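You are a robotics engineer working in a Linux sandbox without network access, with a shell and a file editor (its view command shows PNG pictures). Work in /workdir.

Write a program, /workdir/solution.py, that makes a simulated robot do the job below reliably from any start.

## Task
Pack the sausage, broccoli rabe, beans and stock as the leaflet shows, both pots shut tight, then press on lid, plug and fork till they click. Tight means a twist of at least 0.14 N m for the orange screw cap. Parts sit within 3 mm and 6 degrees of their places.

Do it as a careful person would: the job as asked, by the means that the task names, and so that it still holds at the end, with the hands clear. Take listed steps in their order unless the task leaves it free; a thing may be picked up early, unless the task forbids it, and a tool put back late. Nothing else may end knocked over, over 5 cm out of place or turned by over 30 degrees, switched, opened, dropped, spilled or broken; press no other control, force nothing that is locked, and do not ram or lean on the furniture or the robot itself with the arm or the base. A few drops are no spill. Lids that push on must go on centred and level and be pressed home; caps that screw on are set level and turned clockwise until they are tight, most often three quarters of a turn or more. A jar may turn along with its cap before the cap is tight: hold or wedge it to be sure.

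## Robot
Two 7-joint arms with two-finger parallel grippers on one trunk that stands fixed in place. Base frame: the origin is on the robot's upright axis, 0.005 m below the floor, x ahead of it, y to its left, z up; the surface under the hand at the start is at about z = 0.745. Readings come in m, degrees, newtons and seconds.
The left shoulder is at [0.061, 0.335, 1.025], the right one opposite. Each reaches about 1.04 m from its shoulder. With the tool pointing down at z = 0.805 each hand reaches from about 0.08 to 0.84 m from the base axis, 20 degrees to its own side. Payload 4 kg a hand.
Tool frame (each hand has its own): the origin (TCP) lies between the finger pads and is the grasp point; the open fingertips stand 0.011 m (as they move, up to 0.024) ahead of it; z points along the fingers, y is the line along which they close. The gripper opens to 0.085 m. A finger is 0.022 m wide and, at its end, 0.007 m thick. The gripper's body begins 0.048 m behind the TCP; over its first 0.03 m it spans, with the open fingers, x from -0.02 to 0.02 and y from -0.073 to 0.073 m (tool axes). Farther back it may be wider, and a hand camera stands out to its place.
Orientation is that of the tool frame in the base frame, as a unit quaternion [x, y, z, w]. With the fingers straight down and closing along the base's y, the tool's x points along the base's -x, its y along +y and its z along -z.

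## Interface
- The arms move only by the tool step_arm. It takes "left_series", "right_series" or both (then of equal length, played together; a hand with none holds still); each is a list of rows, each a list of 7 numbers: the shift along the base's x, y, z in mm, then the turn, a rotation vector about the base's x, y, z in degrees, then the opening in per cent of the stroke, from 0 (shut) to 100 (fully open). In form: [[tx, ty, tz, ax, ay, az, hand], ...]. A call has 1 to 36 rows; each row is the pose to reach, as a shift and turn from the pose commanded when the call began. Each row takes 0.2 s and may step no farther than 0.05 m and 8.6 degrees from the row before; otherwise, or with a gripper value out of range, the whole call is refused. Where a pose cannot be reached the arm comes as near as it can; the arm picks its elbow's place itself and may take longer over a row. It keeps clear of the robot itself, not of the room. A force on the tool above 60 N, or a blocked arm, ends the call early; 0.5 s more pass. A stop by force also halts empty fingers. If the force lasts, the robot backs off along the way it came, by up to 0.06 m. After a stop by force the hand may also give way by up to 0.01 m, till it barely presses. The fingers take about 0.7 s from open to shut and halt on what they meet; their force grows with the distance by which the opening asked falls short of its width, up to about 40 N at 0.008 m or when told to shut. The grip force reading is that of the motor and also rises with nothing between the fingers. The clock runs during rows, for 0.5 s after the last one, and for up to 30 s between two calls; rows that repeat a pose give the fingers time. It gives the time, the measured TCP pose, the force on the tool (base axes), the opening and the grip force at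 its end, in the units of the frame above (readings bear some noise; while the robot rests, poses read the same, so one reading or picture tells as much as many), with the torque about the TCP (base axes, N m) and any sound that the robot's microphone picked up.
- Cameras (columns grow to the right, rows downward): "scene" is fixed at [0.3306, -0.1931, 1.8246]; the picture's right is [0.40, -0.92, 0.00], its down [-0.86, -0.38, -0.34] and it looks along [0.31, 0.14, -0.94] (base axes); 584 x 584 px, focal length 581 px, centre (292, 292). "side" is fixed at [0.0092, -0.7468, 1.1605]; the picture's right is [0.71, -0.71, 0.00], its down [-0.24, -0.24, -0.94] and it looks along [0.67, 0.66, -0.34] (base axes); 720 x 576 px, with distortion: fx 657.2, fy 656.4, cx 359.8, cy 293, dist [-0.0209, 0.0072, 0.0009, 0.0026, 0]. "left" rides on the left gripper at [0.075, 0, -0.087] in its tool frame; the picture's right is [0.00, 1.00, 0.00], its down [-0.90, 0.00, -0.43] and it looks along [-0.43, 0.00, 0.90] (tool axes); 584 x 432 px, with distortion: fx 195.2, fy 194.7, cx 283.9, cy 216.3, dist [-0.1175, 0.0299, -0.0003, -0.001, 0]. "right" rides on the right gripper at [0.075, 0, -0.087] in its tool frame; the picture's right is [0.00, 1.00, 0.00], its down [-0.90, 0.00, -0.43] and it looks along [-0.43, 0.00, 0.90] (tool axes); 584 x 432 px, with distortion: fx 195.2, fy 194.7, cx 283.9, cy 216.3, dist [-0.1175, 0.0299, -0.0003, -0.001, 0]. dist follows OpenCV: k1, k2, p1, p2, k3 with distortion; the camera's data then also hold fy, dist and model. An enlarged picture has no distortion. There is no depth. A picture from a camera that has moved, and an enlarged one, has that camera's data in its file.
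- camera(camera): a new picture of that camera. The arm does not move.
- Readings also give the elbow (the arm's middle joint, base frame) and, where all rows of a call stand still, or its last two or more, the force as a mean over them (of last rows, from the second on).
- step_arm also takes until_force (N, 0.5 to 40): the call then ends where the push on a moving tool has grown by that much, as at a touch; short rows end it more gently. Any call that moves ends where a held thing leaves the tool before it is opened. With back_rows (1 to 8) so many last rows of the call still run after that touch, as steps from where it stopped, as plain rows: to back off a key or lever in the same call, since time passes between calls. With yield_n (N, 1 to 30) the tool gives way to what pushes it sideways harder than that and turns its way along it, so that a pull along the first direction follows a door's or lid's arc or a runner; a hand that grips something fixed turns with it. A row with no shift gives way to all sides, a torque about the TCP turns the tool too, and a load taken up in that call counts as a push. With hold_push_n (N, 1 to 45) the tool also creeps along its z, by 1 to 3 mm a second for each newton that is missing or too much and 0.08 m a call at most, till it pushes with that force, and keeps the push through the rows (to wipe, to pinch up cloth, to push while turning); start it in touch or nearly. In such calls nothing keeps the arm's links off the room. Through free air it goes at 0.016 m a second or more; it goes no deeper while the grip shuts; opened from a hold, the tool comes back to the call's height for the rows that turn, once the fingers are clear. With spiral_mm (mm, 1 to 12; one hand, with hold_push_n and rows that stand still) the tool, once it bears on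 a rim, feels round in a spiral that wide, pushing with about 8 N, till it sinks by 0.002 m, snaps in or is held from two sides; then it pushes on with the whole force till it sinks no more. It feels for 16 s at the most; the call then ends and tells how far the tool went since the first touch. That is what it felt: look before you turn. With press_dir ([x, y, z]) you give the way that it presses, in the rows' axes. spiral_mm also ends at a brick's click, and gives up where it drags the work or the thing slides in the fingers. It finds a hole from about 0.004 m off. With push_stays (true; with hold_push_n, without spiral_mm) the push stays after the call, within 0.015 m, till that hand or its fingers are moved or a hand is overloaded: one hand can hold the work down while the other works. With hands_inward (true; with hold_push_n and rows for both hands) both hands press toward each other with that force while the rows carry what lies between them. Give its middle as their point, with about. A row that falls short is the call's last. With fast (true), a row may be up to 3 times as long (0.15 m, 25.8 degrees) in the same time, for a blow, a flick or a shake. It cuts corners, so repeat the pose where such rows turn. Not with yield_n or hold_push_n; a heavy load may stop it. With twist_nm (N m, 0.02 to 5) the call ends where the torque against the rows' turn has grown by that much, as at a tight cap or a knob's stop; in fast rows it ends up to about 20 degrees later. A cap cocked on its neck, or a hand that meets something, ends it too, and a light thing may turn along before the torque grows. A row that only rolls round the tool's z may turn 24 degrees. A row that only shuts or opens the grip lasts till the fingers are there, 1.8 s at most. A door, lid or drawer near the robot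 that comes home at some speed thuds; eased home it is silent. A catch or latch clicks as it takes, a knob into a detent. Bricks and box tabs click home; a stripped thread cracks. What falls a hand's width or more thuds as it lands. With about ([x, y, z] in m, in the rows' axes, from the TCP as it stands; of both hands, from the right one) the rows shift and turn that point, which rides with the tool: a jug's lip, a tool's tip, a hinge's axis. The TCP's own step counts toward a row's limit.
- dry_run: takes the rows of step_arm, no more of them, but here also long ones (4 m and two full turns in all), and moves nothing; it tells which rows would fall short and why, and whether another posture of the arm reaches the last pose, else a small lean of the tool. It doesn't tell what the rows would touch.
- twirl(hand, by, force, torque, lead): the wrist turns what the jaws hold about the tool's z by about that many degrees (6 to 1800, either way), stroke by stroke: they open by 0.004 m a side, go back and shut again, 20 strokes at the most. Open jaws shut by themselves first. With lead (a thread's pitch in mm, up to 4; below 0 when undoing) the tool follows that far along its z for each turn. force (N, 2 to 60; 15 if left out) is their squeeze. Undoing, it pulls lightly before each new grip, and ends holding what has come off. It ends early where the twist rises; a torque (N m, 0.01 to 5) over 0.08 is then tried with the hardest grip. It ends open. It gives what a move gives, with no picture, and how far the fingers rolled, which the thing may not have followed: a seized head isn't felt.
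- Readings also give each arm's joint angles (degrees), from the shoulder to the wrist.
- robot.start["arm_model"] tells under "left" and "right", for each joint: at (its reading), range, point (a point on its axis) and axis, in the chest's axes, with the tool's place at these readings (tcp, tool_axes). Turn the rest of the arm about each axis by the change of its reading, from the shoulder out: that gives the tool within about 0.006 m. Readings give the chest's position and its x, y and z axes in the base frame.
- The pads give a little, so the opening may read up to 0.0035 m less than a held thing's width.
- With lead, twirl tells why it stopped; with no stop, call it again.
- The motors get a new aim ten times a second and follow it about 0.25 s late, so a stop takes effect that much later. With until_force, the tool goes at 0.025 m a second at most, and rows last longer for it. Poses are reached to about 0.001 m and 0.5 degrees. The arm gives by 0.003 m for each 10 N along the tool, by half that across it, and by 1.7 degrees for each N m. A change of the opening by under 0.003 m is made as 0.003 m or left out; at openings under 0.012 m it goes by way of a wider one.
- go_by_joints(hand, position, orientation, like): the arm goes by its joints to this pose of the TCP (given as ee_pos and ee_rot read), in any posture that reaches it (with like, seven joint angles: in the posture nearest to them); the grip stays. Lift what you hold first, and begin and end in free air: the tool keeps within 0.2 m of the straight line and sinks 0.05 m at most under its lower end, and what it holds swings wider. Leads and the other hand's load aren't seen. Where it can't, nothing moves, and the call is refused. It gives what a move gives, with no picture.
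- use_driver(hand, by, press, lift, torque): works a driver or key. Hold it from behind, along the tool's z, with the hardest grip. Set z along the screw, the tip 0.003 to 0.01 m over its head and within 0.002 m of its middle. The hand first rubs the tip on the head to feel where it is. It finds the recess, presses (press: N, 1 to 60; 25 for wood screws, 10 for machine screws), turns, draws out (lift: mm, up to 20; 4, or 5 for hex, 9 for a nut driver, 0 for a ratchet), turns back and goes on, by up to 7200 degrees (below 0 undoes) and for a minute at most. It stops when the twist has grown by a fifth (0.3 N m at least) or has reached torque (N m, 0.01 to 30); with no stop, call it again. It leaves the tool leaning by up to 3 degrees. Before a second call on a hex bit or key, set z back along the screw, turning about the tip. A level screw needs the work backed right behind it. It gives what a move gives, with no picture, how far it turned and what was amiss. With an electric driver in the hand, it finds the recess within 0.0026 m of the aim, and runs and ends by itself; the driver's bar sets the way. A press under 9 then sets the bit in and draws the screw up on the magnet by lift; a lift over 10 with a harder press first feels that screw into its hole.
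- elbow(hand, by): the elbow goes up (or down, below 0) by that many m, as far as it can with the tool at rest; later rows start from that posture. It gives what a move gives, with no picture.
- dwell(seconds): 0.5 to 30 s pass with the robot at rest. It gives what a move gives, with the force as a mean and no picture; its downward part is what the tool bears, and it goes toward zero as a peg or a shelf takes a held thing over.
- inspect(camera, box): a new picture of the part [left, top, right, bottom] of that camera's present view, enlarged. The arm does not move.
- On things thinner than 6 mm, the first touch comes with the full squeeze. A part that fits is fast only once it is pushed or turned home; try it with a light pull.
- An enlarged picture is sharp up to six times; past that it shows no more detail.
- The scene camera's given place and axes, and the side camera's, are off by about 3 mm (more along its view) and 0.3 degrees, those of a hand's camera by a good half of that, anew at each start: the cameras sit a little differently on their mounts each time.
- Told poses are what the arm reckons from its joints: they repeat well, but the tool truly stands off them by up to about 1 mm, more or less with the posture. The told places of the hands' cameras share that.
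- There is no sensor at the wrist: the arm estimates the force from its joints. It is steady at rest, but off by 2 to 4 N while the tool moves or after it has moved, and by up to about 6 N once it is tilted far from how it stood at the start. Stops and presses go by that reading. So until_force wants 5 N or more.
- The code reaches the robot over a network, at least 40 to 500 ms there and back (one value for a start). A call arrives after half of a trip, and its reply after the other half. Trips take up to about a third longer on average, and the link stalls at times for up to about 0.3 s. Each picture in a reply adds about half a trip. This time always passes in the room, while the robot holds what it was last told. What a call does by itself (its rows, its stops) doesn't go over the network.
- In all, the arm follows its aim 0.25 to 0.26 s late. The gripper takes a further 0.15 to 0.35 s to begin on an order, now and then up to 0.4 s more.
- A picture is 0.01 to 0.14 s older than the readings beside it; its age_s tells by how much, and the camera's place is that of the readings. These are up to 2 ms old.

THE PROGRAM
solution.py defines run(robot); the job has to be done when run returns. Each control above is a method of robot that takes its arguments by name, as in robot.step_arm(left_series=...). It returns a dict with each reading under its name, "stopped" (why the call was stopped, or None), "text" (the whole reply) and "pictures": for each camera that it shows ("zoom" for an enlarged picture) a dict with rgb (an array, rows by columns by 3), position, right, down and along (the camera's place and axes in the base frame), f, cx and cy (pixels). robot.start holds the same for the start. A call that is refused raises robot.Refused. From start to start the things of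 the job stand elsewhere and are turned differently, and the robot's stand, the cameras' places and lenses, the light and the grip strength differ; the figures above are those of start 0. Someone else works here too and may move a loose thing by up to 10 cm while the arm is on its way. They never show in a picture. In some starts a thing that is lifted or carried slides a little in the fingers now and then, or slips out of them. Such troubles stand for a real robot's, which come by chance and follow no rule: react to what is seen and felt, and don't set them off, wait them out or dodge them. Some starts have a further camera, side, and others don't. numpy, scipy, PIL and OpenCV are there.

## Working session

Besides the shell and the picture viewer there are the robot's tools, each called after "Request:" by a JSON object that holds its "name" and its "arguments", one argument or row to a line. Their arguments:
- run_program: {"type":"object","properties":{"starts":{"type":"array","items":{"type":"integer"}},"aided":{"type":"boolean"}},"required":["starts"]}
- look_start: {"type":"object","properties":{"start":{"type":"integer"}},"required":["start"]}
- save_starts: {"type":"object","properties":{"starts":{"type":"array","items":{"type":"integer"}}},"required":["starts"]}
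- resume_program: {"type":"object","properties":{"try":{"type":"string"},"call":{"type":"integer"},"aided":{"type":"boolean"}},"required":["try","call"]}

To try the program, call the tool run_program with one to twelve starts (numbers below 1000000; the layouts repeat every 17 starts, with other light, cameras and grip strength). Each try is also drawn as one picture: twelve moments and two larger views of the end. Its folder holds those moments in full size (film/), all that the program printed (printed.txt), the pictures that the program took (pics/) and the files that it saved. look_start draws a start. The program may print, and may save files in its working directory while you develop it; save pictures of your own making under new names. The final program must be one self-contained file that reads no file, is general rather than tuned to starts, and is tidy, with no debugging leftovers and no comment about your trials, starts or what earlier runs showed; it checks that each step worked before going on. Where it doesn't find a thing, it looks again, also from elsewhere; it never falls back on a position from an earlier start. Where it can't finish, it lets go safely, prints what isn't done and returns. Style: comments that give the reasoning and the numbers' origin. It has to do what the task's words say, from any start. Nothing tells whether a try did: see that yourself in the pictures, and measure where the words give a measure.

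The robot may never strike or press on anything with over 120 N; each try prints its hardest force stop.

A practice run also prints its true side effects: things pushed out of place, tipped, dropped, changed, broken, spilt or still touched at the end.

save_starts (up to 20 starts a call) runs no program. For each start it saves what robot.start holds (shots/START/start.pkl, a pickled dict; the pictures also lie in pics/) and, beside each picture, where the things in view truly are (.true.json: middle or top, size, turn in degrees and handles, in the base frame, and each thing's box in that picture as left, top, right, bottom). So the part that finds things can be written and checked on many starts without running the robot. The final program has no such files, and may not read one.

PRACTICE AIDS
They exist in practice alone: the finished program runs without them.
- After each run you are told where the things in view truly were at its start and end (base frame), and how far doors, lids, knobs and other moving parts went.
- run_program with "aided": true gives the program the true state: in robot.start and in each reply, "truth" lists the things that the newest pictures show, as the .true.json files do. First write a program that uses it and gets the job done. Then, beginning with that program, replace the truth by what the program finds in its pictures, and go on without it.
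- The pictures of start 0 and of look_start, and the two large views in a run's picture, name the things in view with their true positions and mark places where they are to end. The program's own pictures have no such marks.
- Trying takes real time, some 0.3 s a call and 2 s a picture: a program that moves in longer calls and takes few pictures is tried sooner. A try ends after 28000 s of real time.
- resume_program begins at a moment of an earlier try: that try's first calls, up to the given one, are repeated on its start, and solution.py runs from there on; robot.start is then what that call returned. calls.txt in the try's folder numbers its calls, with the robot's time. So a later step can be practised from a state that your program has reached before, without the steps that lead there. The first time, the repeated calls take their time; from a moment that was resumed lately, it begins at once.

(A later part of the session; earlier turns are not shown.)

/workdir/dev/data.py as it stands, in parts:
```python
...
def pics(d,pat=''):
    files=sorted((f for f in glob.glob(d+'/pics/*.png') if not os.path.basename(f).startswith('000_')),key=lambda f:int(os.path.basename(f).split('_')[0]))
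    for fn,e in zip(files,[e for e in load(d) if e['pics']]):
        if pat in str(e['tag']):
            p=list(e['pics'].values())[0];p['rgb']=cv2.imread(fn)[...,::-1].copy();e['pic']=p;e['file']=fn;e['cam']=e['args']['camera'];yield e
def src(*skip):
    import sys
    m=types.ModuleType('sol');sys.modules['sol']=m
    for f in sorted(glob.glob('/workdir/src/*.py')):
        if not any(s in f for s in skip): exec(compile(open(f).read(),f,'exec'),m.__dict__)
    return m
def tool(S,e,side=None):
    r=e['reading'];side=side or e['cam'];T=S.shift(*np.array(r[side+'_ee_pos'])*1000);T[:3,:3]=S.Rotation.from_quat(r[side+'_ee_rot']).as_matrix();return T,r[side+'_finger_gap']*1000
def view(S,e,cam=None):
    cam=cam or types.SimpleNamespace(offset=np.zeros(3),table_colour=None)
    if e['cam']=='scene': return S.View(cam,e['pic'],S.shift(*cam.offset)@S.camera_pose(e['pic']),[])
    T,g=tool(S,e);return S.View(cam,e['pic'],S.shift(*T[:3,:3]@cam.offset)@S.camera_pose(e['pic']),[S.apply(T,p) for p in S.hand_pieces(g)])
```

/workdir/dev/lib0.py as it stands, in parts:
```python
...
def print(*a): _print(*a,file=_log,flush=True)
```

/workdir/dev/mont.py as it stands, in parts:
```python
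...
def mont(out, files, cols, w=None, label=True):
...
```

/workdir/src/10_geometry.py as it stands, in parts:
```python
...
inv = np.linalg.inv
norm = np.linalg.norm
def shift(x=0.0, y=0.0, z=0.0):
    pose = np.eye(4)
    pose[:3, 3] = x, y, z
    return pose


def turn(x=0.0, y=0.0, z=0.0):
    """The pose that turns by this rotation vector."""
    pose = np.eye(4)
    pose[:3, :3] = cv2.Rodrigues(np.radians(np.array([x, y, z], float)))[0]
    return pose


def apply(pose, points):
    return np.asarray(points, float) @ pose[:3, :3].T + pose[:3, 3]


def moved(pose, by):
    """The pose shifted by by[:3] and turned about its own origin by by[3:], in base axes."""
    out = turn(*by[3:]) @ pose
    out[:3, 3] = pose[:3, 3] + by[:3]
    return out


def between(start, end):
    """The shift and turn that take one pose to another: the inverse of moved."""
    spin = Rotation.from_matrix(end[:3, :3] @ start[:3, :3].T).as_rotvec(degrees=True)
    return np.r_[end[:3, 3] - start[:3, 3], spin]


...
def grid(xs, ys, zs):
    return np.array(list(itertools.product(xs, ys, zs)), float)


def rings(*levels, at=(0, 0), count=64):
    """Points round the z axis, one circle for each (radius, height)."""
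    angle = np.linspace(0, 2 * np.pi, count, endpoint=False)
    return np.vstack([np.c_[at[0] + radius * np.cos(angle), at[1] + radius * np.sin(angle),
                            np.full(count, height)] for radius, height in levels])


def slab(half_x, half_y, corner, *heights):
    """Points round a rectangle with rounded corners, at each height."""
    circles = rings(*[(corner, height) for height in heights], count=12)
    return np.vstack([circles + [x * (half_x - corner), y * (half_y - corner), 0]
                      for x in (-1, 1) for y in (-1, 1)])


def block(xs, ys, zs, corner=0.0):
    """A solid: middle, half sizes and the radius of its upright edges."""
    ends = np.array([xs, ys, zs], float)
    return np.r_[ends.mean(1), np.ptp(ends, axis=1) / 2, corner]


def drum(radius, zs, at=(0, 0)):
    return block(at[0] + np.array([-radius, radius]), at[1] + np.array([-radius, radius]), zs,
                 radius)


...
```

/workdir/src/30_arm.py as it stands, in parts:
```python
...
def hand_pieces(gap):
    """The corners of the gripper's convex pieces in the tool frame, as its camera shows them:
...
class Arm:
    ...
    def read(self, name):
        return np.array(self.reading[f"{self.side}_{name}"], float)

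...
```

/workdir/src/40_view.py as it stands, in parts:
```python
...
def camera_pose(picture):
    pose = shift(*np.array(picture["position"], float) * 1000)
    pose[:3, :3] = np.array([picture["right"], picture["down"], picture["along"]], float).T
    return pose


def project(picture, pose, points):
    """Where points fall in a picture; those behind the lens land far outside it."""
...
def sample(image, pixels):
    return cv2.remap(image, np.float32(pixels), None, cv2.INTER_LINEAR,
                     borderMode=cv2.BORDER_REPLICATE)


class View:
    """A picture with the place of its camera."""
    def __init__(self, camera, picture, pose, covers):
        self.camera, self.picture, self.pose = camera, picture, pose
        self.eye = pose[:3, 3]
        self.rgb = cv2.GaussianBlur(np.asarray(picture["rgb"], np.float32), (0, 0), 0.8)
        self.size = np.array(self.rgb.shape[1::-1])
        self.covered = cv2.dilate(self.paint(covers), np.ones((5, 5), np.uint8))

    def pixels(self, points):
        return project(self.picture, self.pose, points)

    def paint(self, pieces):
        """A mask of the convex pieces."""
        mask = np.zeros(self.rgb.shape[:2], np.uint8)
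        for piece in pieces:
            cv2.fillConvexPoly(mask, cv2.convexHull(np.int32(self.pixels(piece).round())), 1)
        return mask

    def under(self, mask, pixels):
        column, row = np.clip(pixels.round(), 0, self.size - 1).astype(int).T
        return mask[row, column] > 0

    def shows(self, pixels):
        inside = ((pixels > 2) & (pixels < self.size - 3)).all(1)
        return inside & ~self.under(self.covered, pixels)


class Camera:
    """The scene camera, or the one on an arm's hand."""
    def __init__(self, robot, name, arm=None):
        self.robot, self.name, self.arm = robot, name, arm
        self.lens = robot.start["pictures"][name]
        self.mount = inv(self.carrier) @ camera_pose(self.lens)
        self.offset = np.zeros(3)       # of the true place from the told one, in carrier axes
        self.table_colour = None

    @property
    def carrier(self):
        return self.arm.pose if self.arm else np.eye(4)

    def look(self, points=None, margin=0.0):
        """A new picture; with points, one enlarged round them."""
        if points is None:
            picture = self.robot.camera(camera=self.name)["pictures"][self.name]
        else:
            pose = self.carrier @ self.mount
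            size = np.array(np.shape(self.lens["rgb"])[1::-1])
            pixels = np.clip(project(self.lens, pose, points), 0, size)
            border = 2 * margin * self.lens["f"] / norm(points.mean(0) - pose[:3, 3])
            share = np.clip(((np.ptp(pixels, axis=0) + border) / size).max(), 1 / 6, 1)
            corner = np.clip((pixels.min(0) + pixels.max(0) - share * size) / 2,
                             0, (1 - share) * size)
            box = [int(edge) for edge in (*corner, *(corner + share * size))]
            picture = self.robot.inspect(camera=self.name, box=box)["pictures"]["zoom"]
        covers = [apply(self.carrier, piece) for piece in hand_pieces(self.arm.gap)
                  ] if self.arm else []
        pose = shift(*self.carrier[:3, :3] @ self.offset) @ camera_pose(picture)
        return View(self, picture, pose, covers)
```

View /workdir/tmp/a.png

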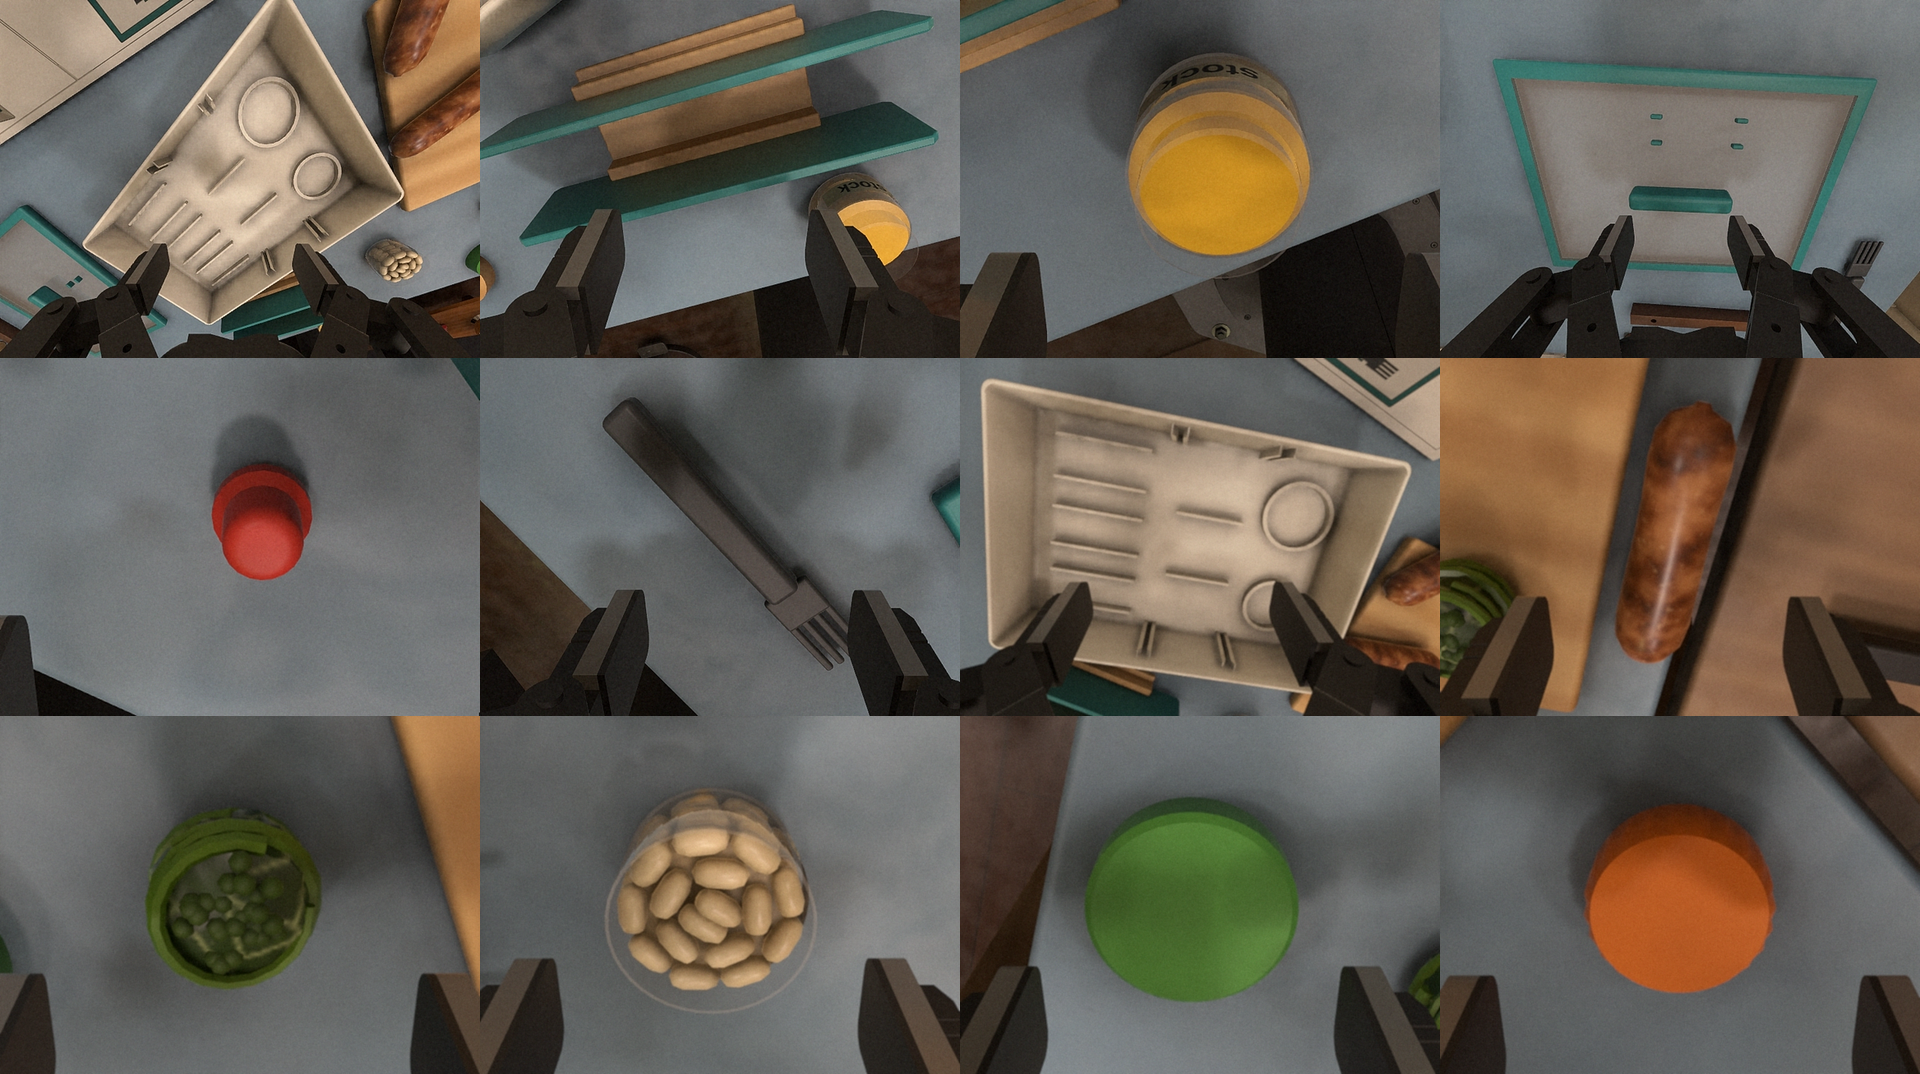

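View /workdir/tmp/b.png

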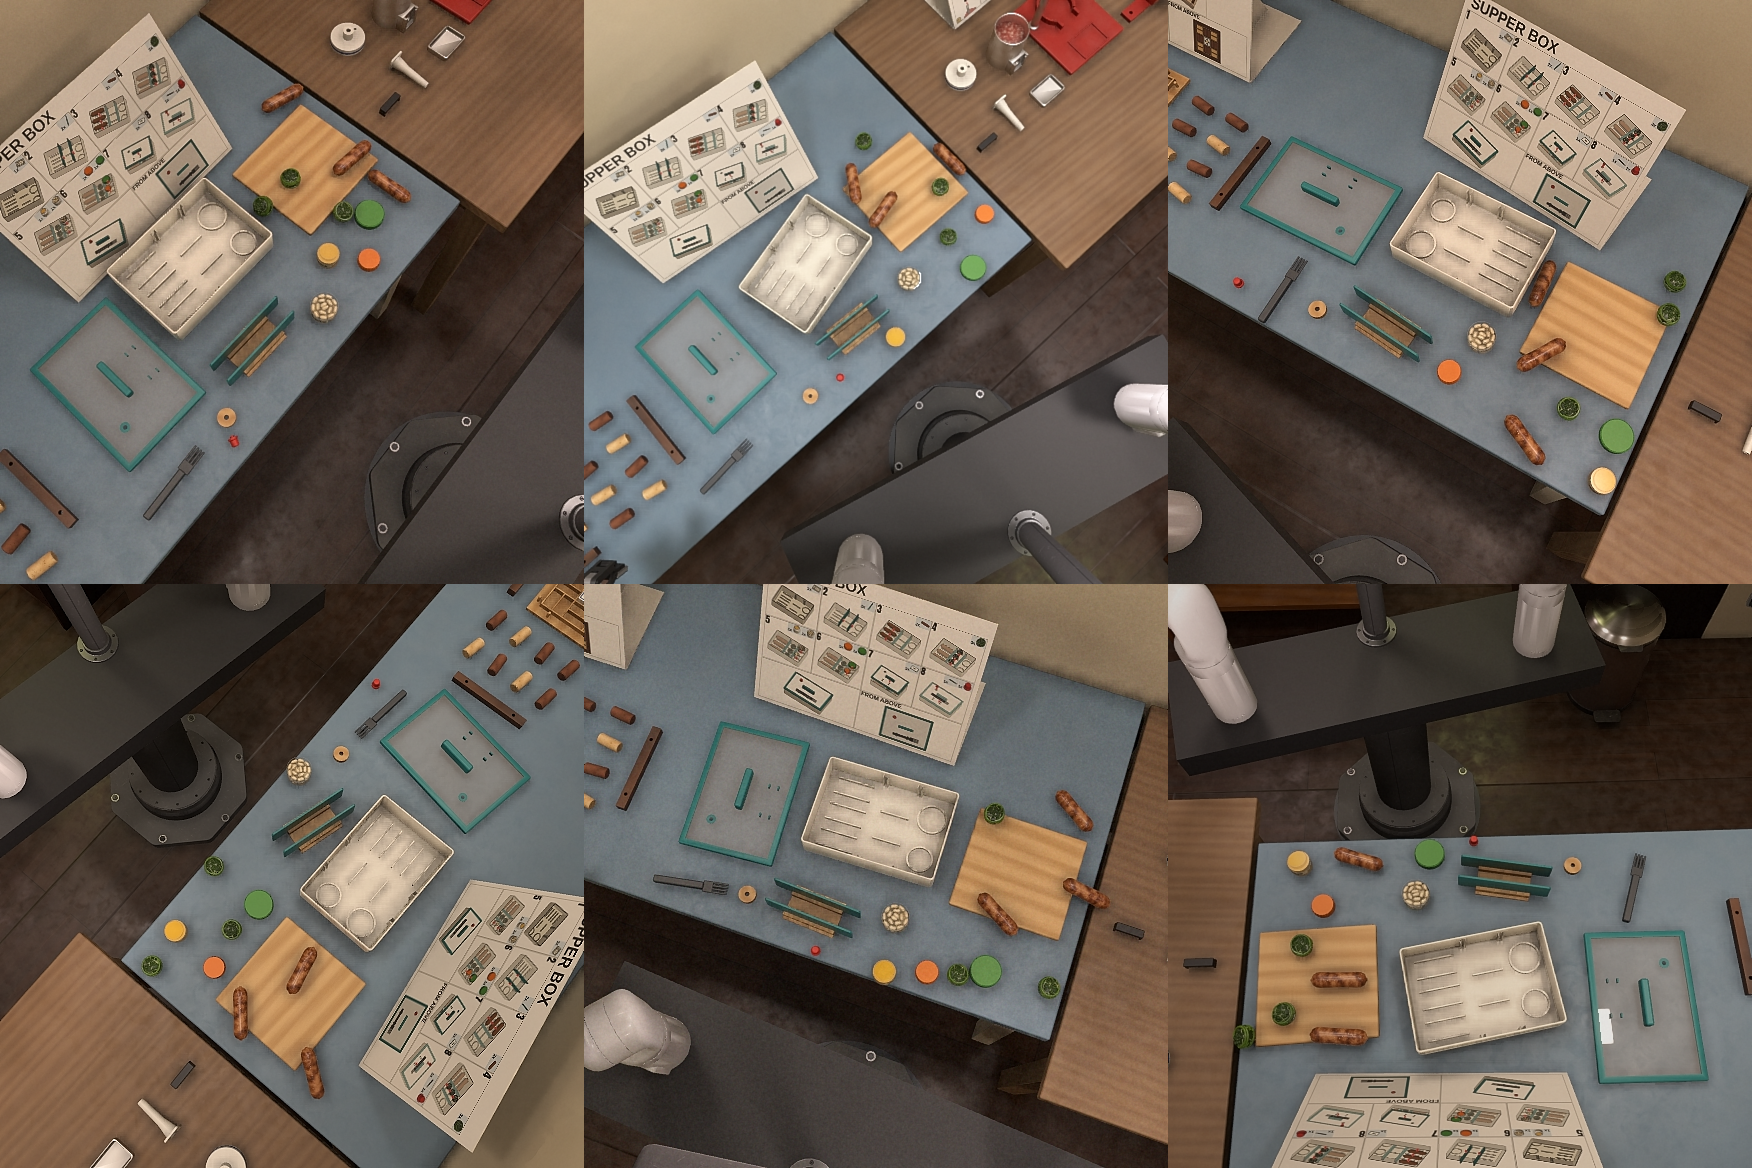

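```bash
cd /workdir && cat > tmp/col.py <<'E'
import sys;sys.path.insert(0,'dev')
from data import *
S=src();globals().update({k:v for k,v in S.__dict__.items() if not k.startswith('_')})
M={'supper box':[slab(120,82,3,56)],'divider':[slab(1.5,80,.5,15,44)],'browned sausage':[apply(shift(0,0,12.5)@turn(y=90),rings((9,-38),(9,38)))],
'broccoli rabe bundle':[rings((16,5),(16,22))],'white bean pot':[rings((20,5),(20,24))],'chicken stock pot':[rings((18,3),(18,26),(14,38))],'green pot lid':[rings((26,2),(26,14))],'orange screw cap':[rings((18,2),(18,14))],
'box lid':[slab(38,5,1,15,33)]+[grid((-126,126),(s*85,s*88),[12]) for s in(1,-1)],'vent plug':[rings((5,6),(5,18))],'travel fork':[grid((-66,20),(-4,4),(2,12))]}
out={}
for d in sorted(glob.glob('runs/01[78]_*')):
    L=[e for e in pics(d) if e['tag']!='finger'];ref={}
    for e in L:
        v=view(S,e);lg=np.log(v.rgb+8)
        for t in sorted(e['truth'],key=lambda t:t['name']!='supper box'):
            if t['name'] not in M or t['tilt']>20 and 'saus' not in t['name'] or not(e['tag']=='scene' or e['tag'].endswith(t['name'])):continue
            P=shift(*np.array(t['centre'])*1000-[0,0,t['size'][2]*500])@turn(z=t['yaw'])
            m=(v.paint([apply(P,p) for p in M[t['name']]])>0)&(cv2.dilate(v.covered,np.ones((9,9),np.uint8))==0)
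            if m.sum()<8:continue
            if t['name']=='supper box' and e['cam'] not in ref:
                x=lg[m];x=x[x.sum(1)>np.median(x.sum(1))];ref[e['cam']]=np.median(x,0);r=ref[e['cam']];print(d[-3:],e['cam'],np.round([r[0]-r[1],r[2]-r[1],r[1]],2),end=' | ')
            x=lg[m]-ref[e['cam']];x=np.c_[x[:,0]-x[:,1],x[:,2]-x[:,1],x[:,1]]
            out.setdefault((t['name'],e['tag'][:4]),[]).append(x[np.random.randint(len(x),size=300)])
        if e['cam'] in ref:
            x=lg[v.covered==0]-ref[e['cam']];x=np.c_[x[:,0]-x[:,1],x[:,2]-x[:,1],x[:,1]];out.setdefault(('all',e['tag'][:4]),[]).append(x[np.random.randint(len(x),size=3000 if e['tag']=='scene' else 300)])
    print()
pickle.dump(out,open('tmp/col.pkl','wb'))
cols={'all':(90,90,90),'supper box':(255,255,255),'divider':(0,255,255),'browned sausage':(160,80,40),'broccoli rabe bundle':(0,130,0),'white bean pot':(255,150,255),'chicken stock pot':(255,255,0),'green pot lid':(100,255,100),'orange screw cap':(255,140,0),'box lid':(0,140,255),'vent plug':(255,0,0),'travel fork':(140,90,255)}
rows=[]
for ax in(1,2):
  ims=[]
  for k in('scen','wide','near'):
    im=np.zeros((620,620,3),np.uint8)
    f=lambda x:(np.int32((x[:,0]+.9)*240).clip(0,619),np.int32((.5-x[:,ax])*240).clip(0,619))
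    for g in np.arange(-2,2,.5):
        a,b=f(np.array([[g,g,g]]));im[:,a[0]]=40+40*(g==0);im[b[0]]=40+40*(g==0)
    for n,c in cols.items():
        a,b=f(np.vstack(out[n,k]));im[b,a]=c
    ims.append(im)
  rows.append(np.hstack(ims))
cv2.imwrite('tmp/a.png',np.vstack(rows)[...,::-1])
E
python tmp/col.py
```

```text
103 scene [ 0.11 -0.13  5.26] | 103 left [ 0.12 -0.15  5.03] | 103 right [ 0.13 -0.15  4.93] | 
101 scene [ 0.06 -0.1   5.42] | 101 left [ 0.11 -0.13  5.28] | 101 right [ 0.13 -0.15  5.21] | 
106 scene [ 0.13 -0.14  5.29] | 106 left [ 0.11 -0.13  5.2 ] | 106 right [ 0.16 -0.15  5.23] | 
107 scene [ 0.1  -0.14  5.28] | 107 left [ 0.08 -0.13  5.19] | 107 right [ 0.1  -0.16  5.14] | 
111 scene [ 0.1  -0.13  5.26] | 111 left [ 0.08 -0.11  5.29] | 111 right [ 0.07 -0.13  5.22] | 
112 scene [ 0.09 -0.13  5.26] | 112 left [ 0.12 -0.12  5.14] | 112 right [ 0.14 -0.15  5.25] | 
115 scene [ 0.09 -0.14  5.23] | 115 left [ 0.13 -0.17  5.09] | 115 right [ 0.12 -0.14  5.15] | 
116 scene [ 0.11 -0.17  5.21] | 116 left [ 0.09 -0.14  5.21] | 116 right [ 0.1  -0.16  5.16] | 
```

View /workdir/tmp/a.png

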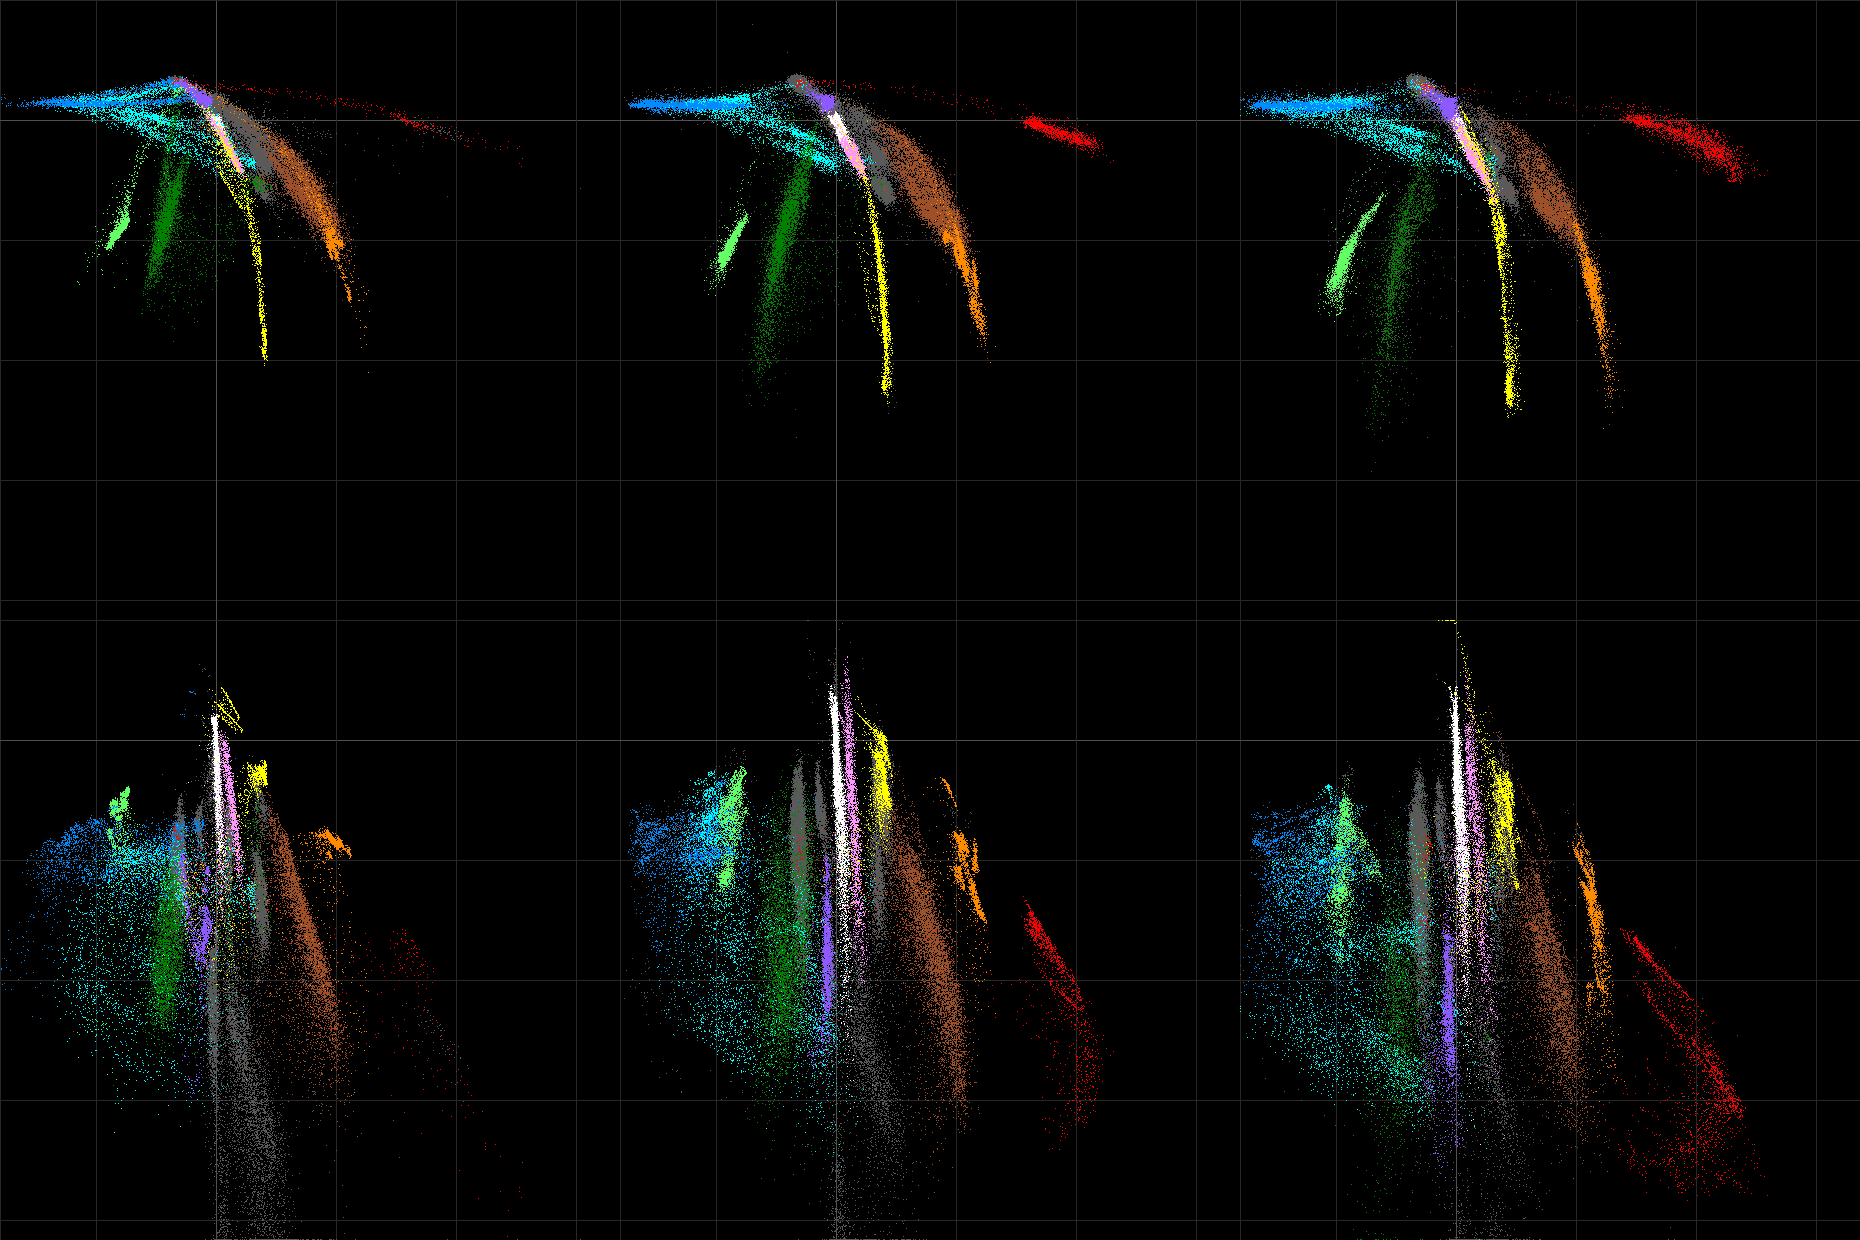

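```bash
cd /workdir
cat > src/20_parts.py <<'E'
# --------------------------------------------------------------------------------------- parts

@dataclass(frozen=True)
class Colour:
    """A strip in the plane of log(red / green) and log(blue / green). Shade and gloss move a
    colour along the ray from grey, so the strip lies on that ray. Light is log(green) against
    the table's. The figures are read off pictures of the parts."""
    hue: float
    strength: tuple
    width: float
    light: tuple = (-9, 9)

    def match(self, tones):
        cos, sin = np.cos(np.radians(self.hue)), np.sin(np.radians(self.hue))
        along = tones[..., 0] * cos + tones[..., 1] * sin
        across = np.abs(tones[..., 1] * cos - tones[..., 0] * sin)
        inside = np.minimum.reduce([along - self.strength[0], self.strength[1] - along,
                                    self.width - across]) / (0.8 * self.width)
        lit = np.minimum(tones[..., 2] - self.light[0], self.light[1] - tones[..., 2]) / 0.3
        return np.float32(np.clip(0.5 + np.minimum(inside, lit), 0, 1))


BLUE = Colour(146, (0.07, 0.24), 0.06)
CREAM = Colour(297, (0.03, 0.28), 0.06, (-0.5, 9))
WOOD = Colour(305, (0.30, 0.60), 0.08, (-0.7, 9))
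TEAL = Colour(190, (0.23, 1.3), 0.17)
BROWN = Colour(321, (0.34, 0.85), 0.11, (-1.4, 0.2))
LEAF = Colour(256, (0.17, 1.7), 0.12, (-9, 0.25))
BEIGE = Colour(296, (0.15, 0.45), 0.06, (-0.7, 9))
YELLOW = Colour(286, (0.30, 1.6), 0.10)
GREEN = Colour(235, (0.35, 1.3), 0.11)
ORANGE = Colour(307, (0.60, 1.7), 0.15)
RED = Colour(352, (0.45, 1.6), 0.18)
GREY = Colour(146, (-0.06, 0.06), 0.06, (-9, -0.1))


@dataclass(frozen=True, eq=False)
class Edge:
    """The outline of some convex pieces taken together. The colour lies inside it, or round it
    for a 'window'. A 'rim' is brighter than what lies outside, a 'line' than both sides."""
    colour: Colour
    pieces: list
    sort: str = "body"


@dataclass(frozen=True, eq=False)
class Kind:
    """A sort of part, with its origin under its middle."""
    name: str
    edges: list
    solids: list
    period: int = 0         # the turn after which it looks the same again; 0 if it is round
    rough: float = 0.2      # how far its outline may stray from the model


BOX = Kind("box", [Edge(CREAM, [slab(125.7, 87.7, 3, 55.7)], "rim")],
           [block((-126, 126), (-88, 88), (0, 56))], 360)
DIVIDER = Kind("divider", [Edge(TEAL, [slab(84, 2, 0.8, 0, 46)])],
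               [block((-84, 84), (-2, 2), (0, 46))], 180)
SAUSAGE = Kind("sausage", [Edge(BROWN, [apply(shift(z=12.3) @ turn(y=90), rings(
    *[(12.3 * np.cos(a), end * (35 + 12.3 * np.sin(a))) for end in (-1, 1)
      for a in np.radians([0, 20, 40, 60, 80])], count=24))])],
    [block((-47, 47), (-12, 12), (0, 25), 10)], 180, 0.6)
BUNDLE = Kind("broccoli rabe", [Edge(LEAF, [rings((19.5, 3), (19.5, 24))])],
              [drum(20, (0, 28))], 0, 0.6)
BEANS = Kind("bean pot", [Edge(BEIGE, [rings((22, 5), (22.5, 24))]),
                          Edge(BEIGE, [rings((25.2, 36))], "line")], [drum(25.5, (0, 36))], 0, 0.3)
STOCK = Kind("stock pot", [Edge(YELLOW, [rings((16, 38))]),
                           Edge(Colour(290, (0.1, 1.6), 0.15), [rings((21, 1), (21, 28), (16, 38))])],
             [drum(21, (0, 30)), drum(17.3, (30, 44))])
POT_LID = Kind("green lid", [Edge(GREEN, [rings((29, 0), (29, 13), (27.5, 15))])], [drum(29, (0, 15))])
CAP = Kind("orange cap", [Edge(ORANGE, [rings((21, 0), (21, 12), (19.5, 15))])], [drum(21, (0, 15))])
LID = Kind("box lid", [Edge(TEAL, [slab(129.3, 91.3, 2, 0, 10.5)]),
                       Edge(TEAL, [slab(118.5, 80.5, 0.1, 12.7)], "window")],
           [block((-130, 130), (-92, 92), (0, 13)), block((-40, 40), (-7, 7), (0, 34))], 360)
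PLUG = Kind("plug", [Edge(RED, [rings((9, 3.5), (9, 8)), rings((7, 8), (7, 18), (5, 20))])],
            [drum(9, (0, 20))])
FORK = Kind("fork", [Edge(GREY, [grid((-70, 22), (-7, 7), (0, 13)), grid((22, 70), (-11, 11), (0, 4))])],
            [block((-70, 22), (-7, 7), (0, 13)), block((22, 70), (-11, 11), (0, 5))], 360)
E
python - <<'E'
import re
p='/workdir/src/40_view.py';s=open(p).read()
s=s.replace('''        self.rgb = cv2.GaussianBlur(np.asarray(picture["rgb"], np.float32), (0, 0), 0.8)
''','''        self.rgb = cv2.GaussianBlur(np.asarray(picture["rgb"], np.float32), (0, 0), 0.8)
''')
s=s.replace('''    def pixels(self, points):
        return project(self.picture, self.pose, points)
''','''    def pixels(self, points):
        return project(self.picture, self.pose, points)

    def colours(self, points):
        """The picture at a sheet of points."""
        return sample(self.rgb, self.pixels(points.reshape(-1, 3)).reshape(*points.shape[:2], 2))

    def tones(self, colours):
        red, green, blue = np.moveaxis(np.log(colours + 8), -1, 0)     # 8 tames grain in the dark
        return np.stack([red - green, blue - green, green], -1) - self.camera.cast
''')
s=s.replace('''        self.offset = np.zeros(3)       # of the true place from the told one, in carrier axes
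        self.table_colour = None
''','''        self.error = np.eye(4)          # takes the told place to the true one, in carrier axes
        self.cast = np.array([0.07, -0.06, 4.75])       # the room's light is warm
''')
s=s.replace('''        pose = shift(*self.carrier[:3, :3] @ self.offset) @ camera_pose(picture)
        return View(self, picture, pose, covers)''','''        pose = self.carrier @ self.error @ inv(self.carrier) @ camera_pose(picture)
        return View(self, picture, pose, covers)

    def balance(self, view):
        """Takes this camera's colour cast and brightness from the blue table top."""
        for spread in (0.09, 0.06, 0.04):
            off = view.tones(view.rgb[view.covered == 0]) - [-0.12, 0.08, 0]
            table = (norm(off[:, :2], axis=1) < spread) & (np.abs(off[:, 2]) < 0.7)
            if table.sum() > 1000:
                self.cast = self.cast + np.median(off[table], axis=0)''')
open(p,'w').write(s)
E
cat > src/50_fit.py <<'E'
# ----------------------------------------------------------------------------- fitting outlines

def outline(view, pieces, spacing):
    """Points along the pieces' joint outline, with the way along it and the way out of it."""
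    found = []
    for piece in pieces:
        local = apply(inv(view.pose), piece)
        flat = np.float32(local[:, :2] / np.maximum(local[:, 2:], 1))
        corners = piece[cv2.convexHull(flat, returnPoints=False)[:, 0]]
        sides = np.roll(corners, -1, axis=0) - corners
        rays = (corners - view.eye) / norm(corners - view.eye, axis=1, keepdims=True)
        out = np.cross(sides, rays)
        lengths = norm(out, axis=1) + 1e-9          # as foreshortened in the picture
        marks = np.arange(spacing / 2, lengths.sum(), spacing)
        side = np.searchsorted(np.cumsum(lengths), marks)
        along, out = sides[side] / lengths[side, None], out[side] / lengths[side, None]
        points = corners[side] + along * (marks - np.cumsum(lengths)[side] + lengths[side])[:, None]
        others = view.paint([other for other in pieces if other is not piece])
        free = ~view.under(others, view.pixels(points + out))
        found.append(np.stack([points, along, out])[:, free])
    return np.concatenate(found, axis=1)


def trace(view, edge, pose, span, sharp):
    """Seeks the edge within a span to both sides of where the pose puts it: roughly by colour,
    or sharply by the steepest change. Gives points, their way out, offsets and their merit,
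    which is below zero where the point is hidden."""
    pieces = [apply(pose, piece) for piece in edge.pieces]
    spacing = np.clip(np.ptp(np.vstack(edge.pieces), axis=0).max() / 40, 0.6, 3)
    points, along, out = outline(view, pieces, spacing)
    offsets = np.arange(-16, 17) * span / 12
    sheet = points[:, None] + offsets[:, None] * out[:, None]
    colours = np.mean([view.colours(sheet + aside * spacing * along[:, None])
                       for aside in (-0.4, 0, 0.4)], axis=0)
    match = edge.colour.match(view.tones(colours))

    def sides(values, near, far):
        return [np.mean([values[:, 4 + way * k:29 + way * k] for k in range(near, far + 1)], axis=0)
                for way in (-1, 1)]

    inner, outer = sides(match, 1, 4)
    merit = outer - inner if edge.sort == "window" else inner - outer
    bright = colours.mean(2)
    level = bright.mean(1, keepdims=True) + 20
    if edge.sort == "line":
        merit = (bright[:, 4:29] - np.maximum(*sides(bright, 4, 4))) / level * 25 * sharp
    elif sharp and edge.sort == "rim":
        merit = np.subtract(*sides(bright, 1, 3)) / level * 8
    elif sharp:
        change = norm(np.subtract(*sides(colours, 1, 3)), axis=2) / level
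        merit = change * (2 + 4 * np.clip(merit.max(1, keepdims=True), 0, 1))
    weighed = merit * (1 - 0.4 * (offsets[4:29] / span) ** 2)
    best = weighed.argmax(1)
    peak = np.maximum(merit - 0.7 * merit[np.arange(len(best)), best, None], 0) * (
        np.abs(np.arange(25) - best[:, None]) < 4) + 1e-9
    shown = view.shows(view.pixels(points)) & view.shows(view.pixels(points + 1.5 * out))
    return (points, out, peak @ offsets[4:29] / peak.sum(1),
            np.where(shown, np.clip(weighed.max(1), 0, 1), -1))


def fit(view, kind, pose, doubt, span=8.0):
    """Moves a pose till the part's outline lies on the picture's edges. Doubt is how far the
    pose may be off in its six ways; it settles what one picture leaves open, mainly depth.
    Also gives the share of the outline in view that the picture bears out."""
    guess = pose
    spans = [s for s in (16, 16, 8, 8, 4) if s <= span] + [2.5, 1.5, 1.5]
    for span in spans:
        traces = [trace(view, edge, pose, span, span < 3) for edge in kind.edges]
        points, out, offset, merit = map(np.concatenate, zip(*traces))
        slopes = np.c_[out, np.radians(np.cross(points - pose[:3, 3], out))]
        step = np.zeros(6)
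        # Neighbouring points err alike, so the whole outline counts as some 20 measurements.
        for scatter in np.geomspace(span, max(span / 6, 1.5 * kind.rough), 4):
            weight = np.maximum(merit, 0) ** 2 * 20 / len(merit) * (1.5 / scatter) ** 2 / (
                1 + ((offset - slopes @ step) / scatter) ** 2) ** 2
            step = np.linalg.solve(slopes.T * weight @ slopes + np.diag(np.power(doubt, -2.0)),
                                   slopes.T * weight @ offset
                                   + between(pose, guess) / np.square(doubt))
        pose = moved(pose, step)
    borne = (merit > 0.35) & (np.abs(offset - slopes @ step) < 0.4 + 1.5 * kind.rough)
    return pose, borne.sum() / max((merit >= 0).sum(), 0.3 * len(merit))
E
cat >> dev/data.py <<'E'
NAMES={'supper box':'BOX','divider':'DIVIDER','browned sausage':'SAUSAGE','broccoli rabe bundle':'BUNDLE','white bean pot':'BEANS','chicken stock pot':'STOCK','green pot lid':'POT_LID','orange screw cap':'CAP','box lid':'LID','vent plug':'PLUG','travel fork':'FORK'}
def tpose(S,t):
    return S.shift(*np.array(t['centre'])*1000-[0,0,t['size'][2]*500])@S.turn(z=t['yaw']+90*(t['name']=='divider'))
def newcam(S):
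    c=S.Camera.__new__(S.Camera);c.error=np.eye(4);c.cast=np.array([0.07,-0.06,4.75]);c.arm=None;return c
def view(S,e,cam=None):
    cam=cam or newcam(S)
    if e['cam']=='scene': return S.View(cam,e['pic'],cam.error@S.camera_pose(e['pic']),[])
    T,g=tool(S,e);return S.View(cam,e['pic'],T@cam.error@S.inv(T)@S.camera_pose(e['pic']),[S.apply(T,p) for p in S.hand_pieces(g)])
def draw(S,v,kind,pose,im=None,k=1,span=1.5):
    im=cv2.resize(np.ascontiguousarray(v.picture['rgb']),None,fx=k,fy=k,interpolation=cv2.INTER_CUBIC) if im is None else im
    for ed in kind.edges:
        p,o,off,m=S.trace(v,ed,pose,span,span<3)
        for a,b,mm in zip(v.pixels(p),v.pixels(p+o*off[:,None]),m):
            if mm>=0: cv2.circle(im,tuple(np.int32(((b+.5)*k-.5)*16)),14,(255,0,0) if mm<.35 else (255,0,255),-1,cv2.LINE_AA,4)
            cv2.circle(im,tuple(np.int32(((a+.5)*k-.5)*16)),10,(0,255,0) if mm>=0 else (0,0,255),-1,cv2.LINE_AA,4)
    return im
E
cat > tmp/f.py <<'E'
import sys;sys.path.insert(0,'dev')
from data import *;from mont import mont
S=src();globals().update({k:v for k,v in S.__dict__.items() if not k.startswith('_')})
ims=[]
for d in ['runs/018_start101','runs/018_start111']:
    for e in list(pics(d,'finger'))[:2]:
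        ims.append(cv2.resize(e['pic']['rgb'],None,fx=1.6,fy=1.6,interpolation=cv2.INTER_CUBIC))
mont('tmp/a.png',ims,2)
E
python tmp/f.py
```

```text
(no output)
```

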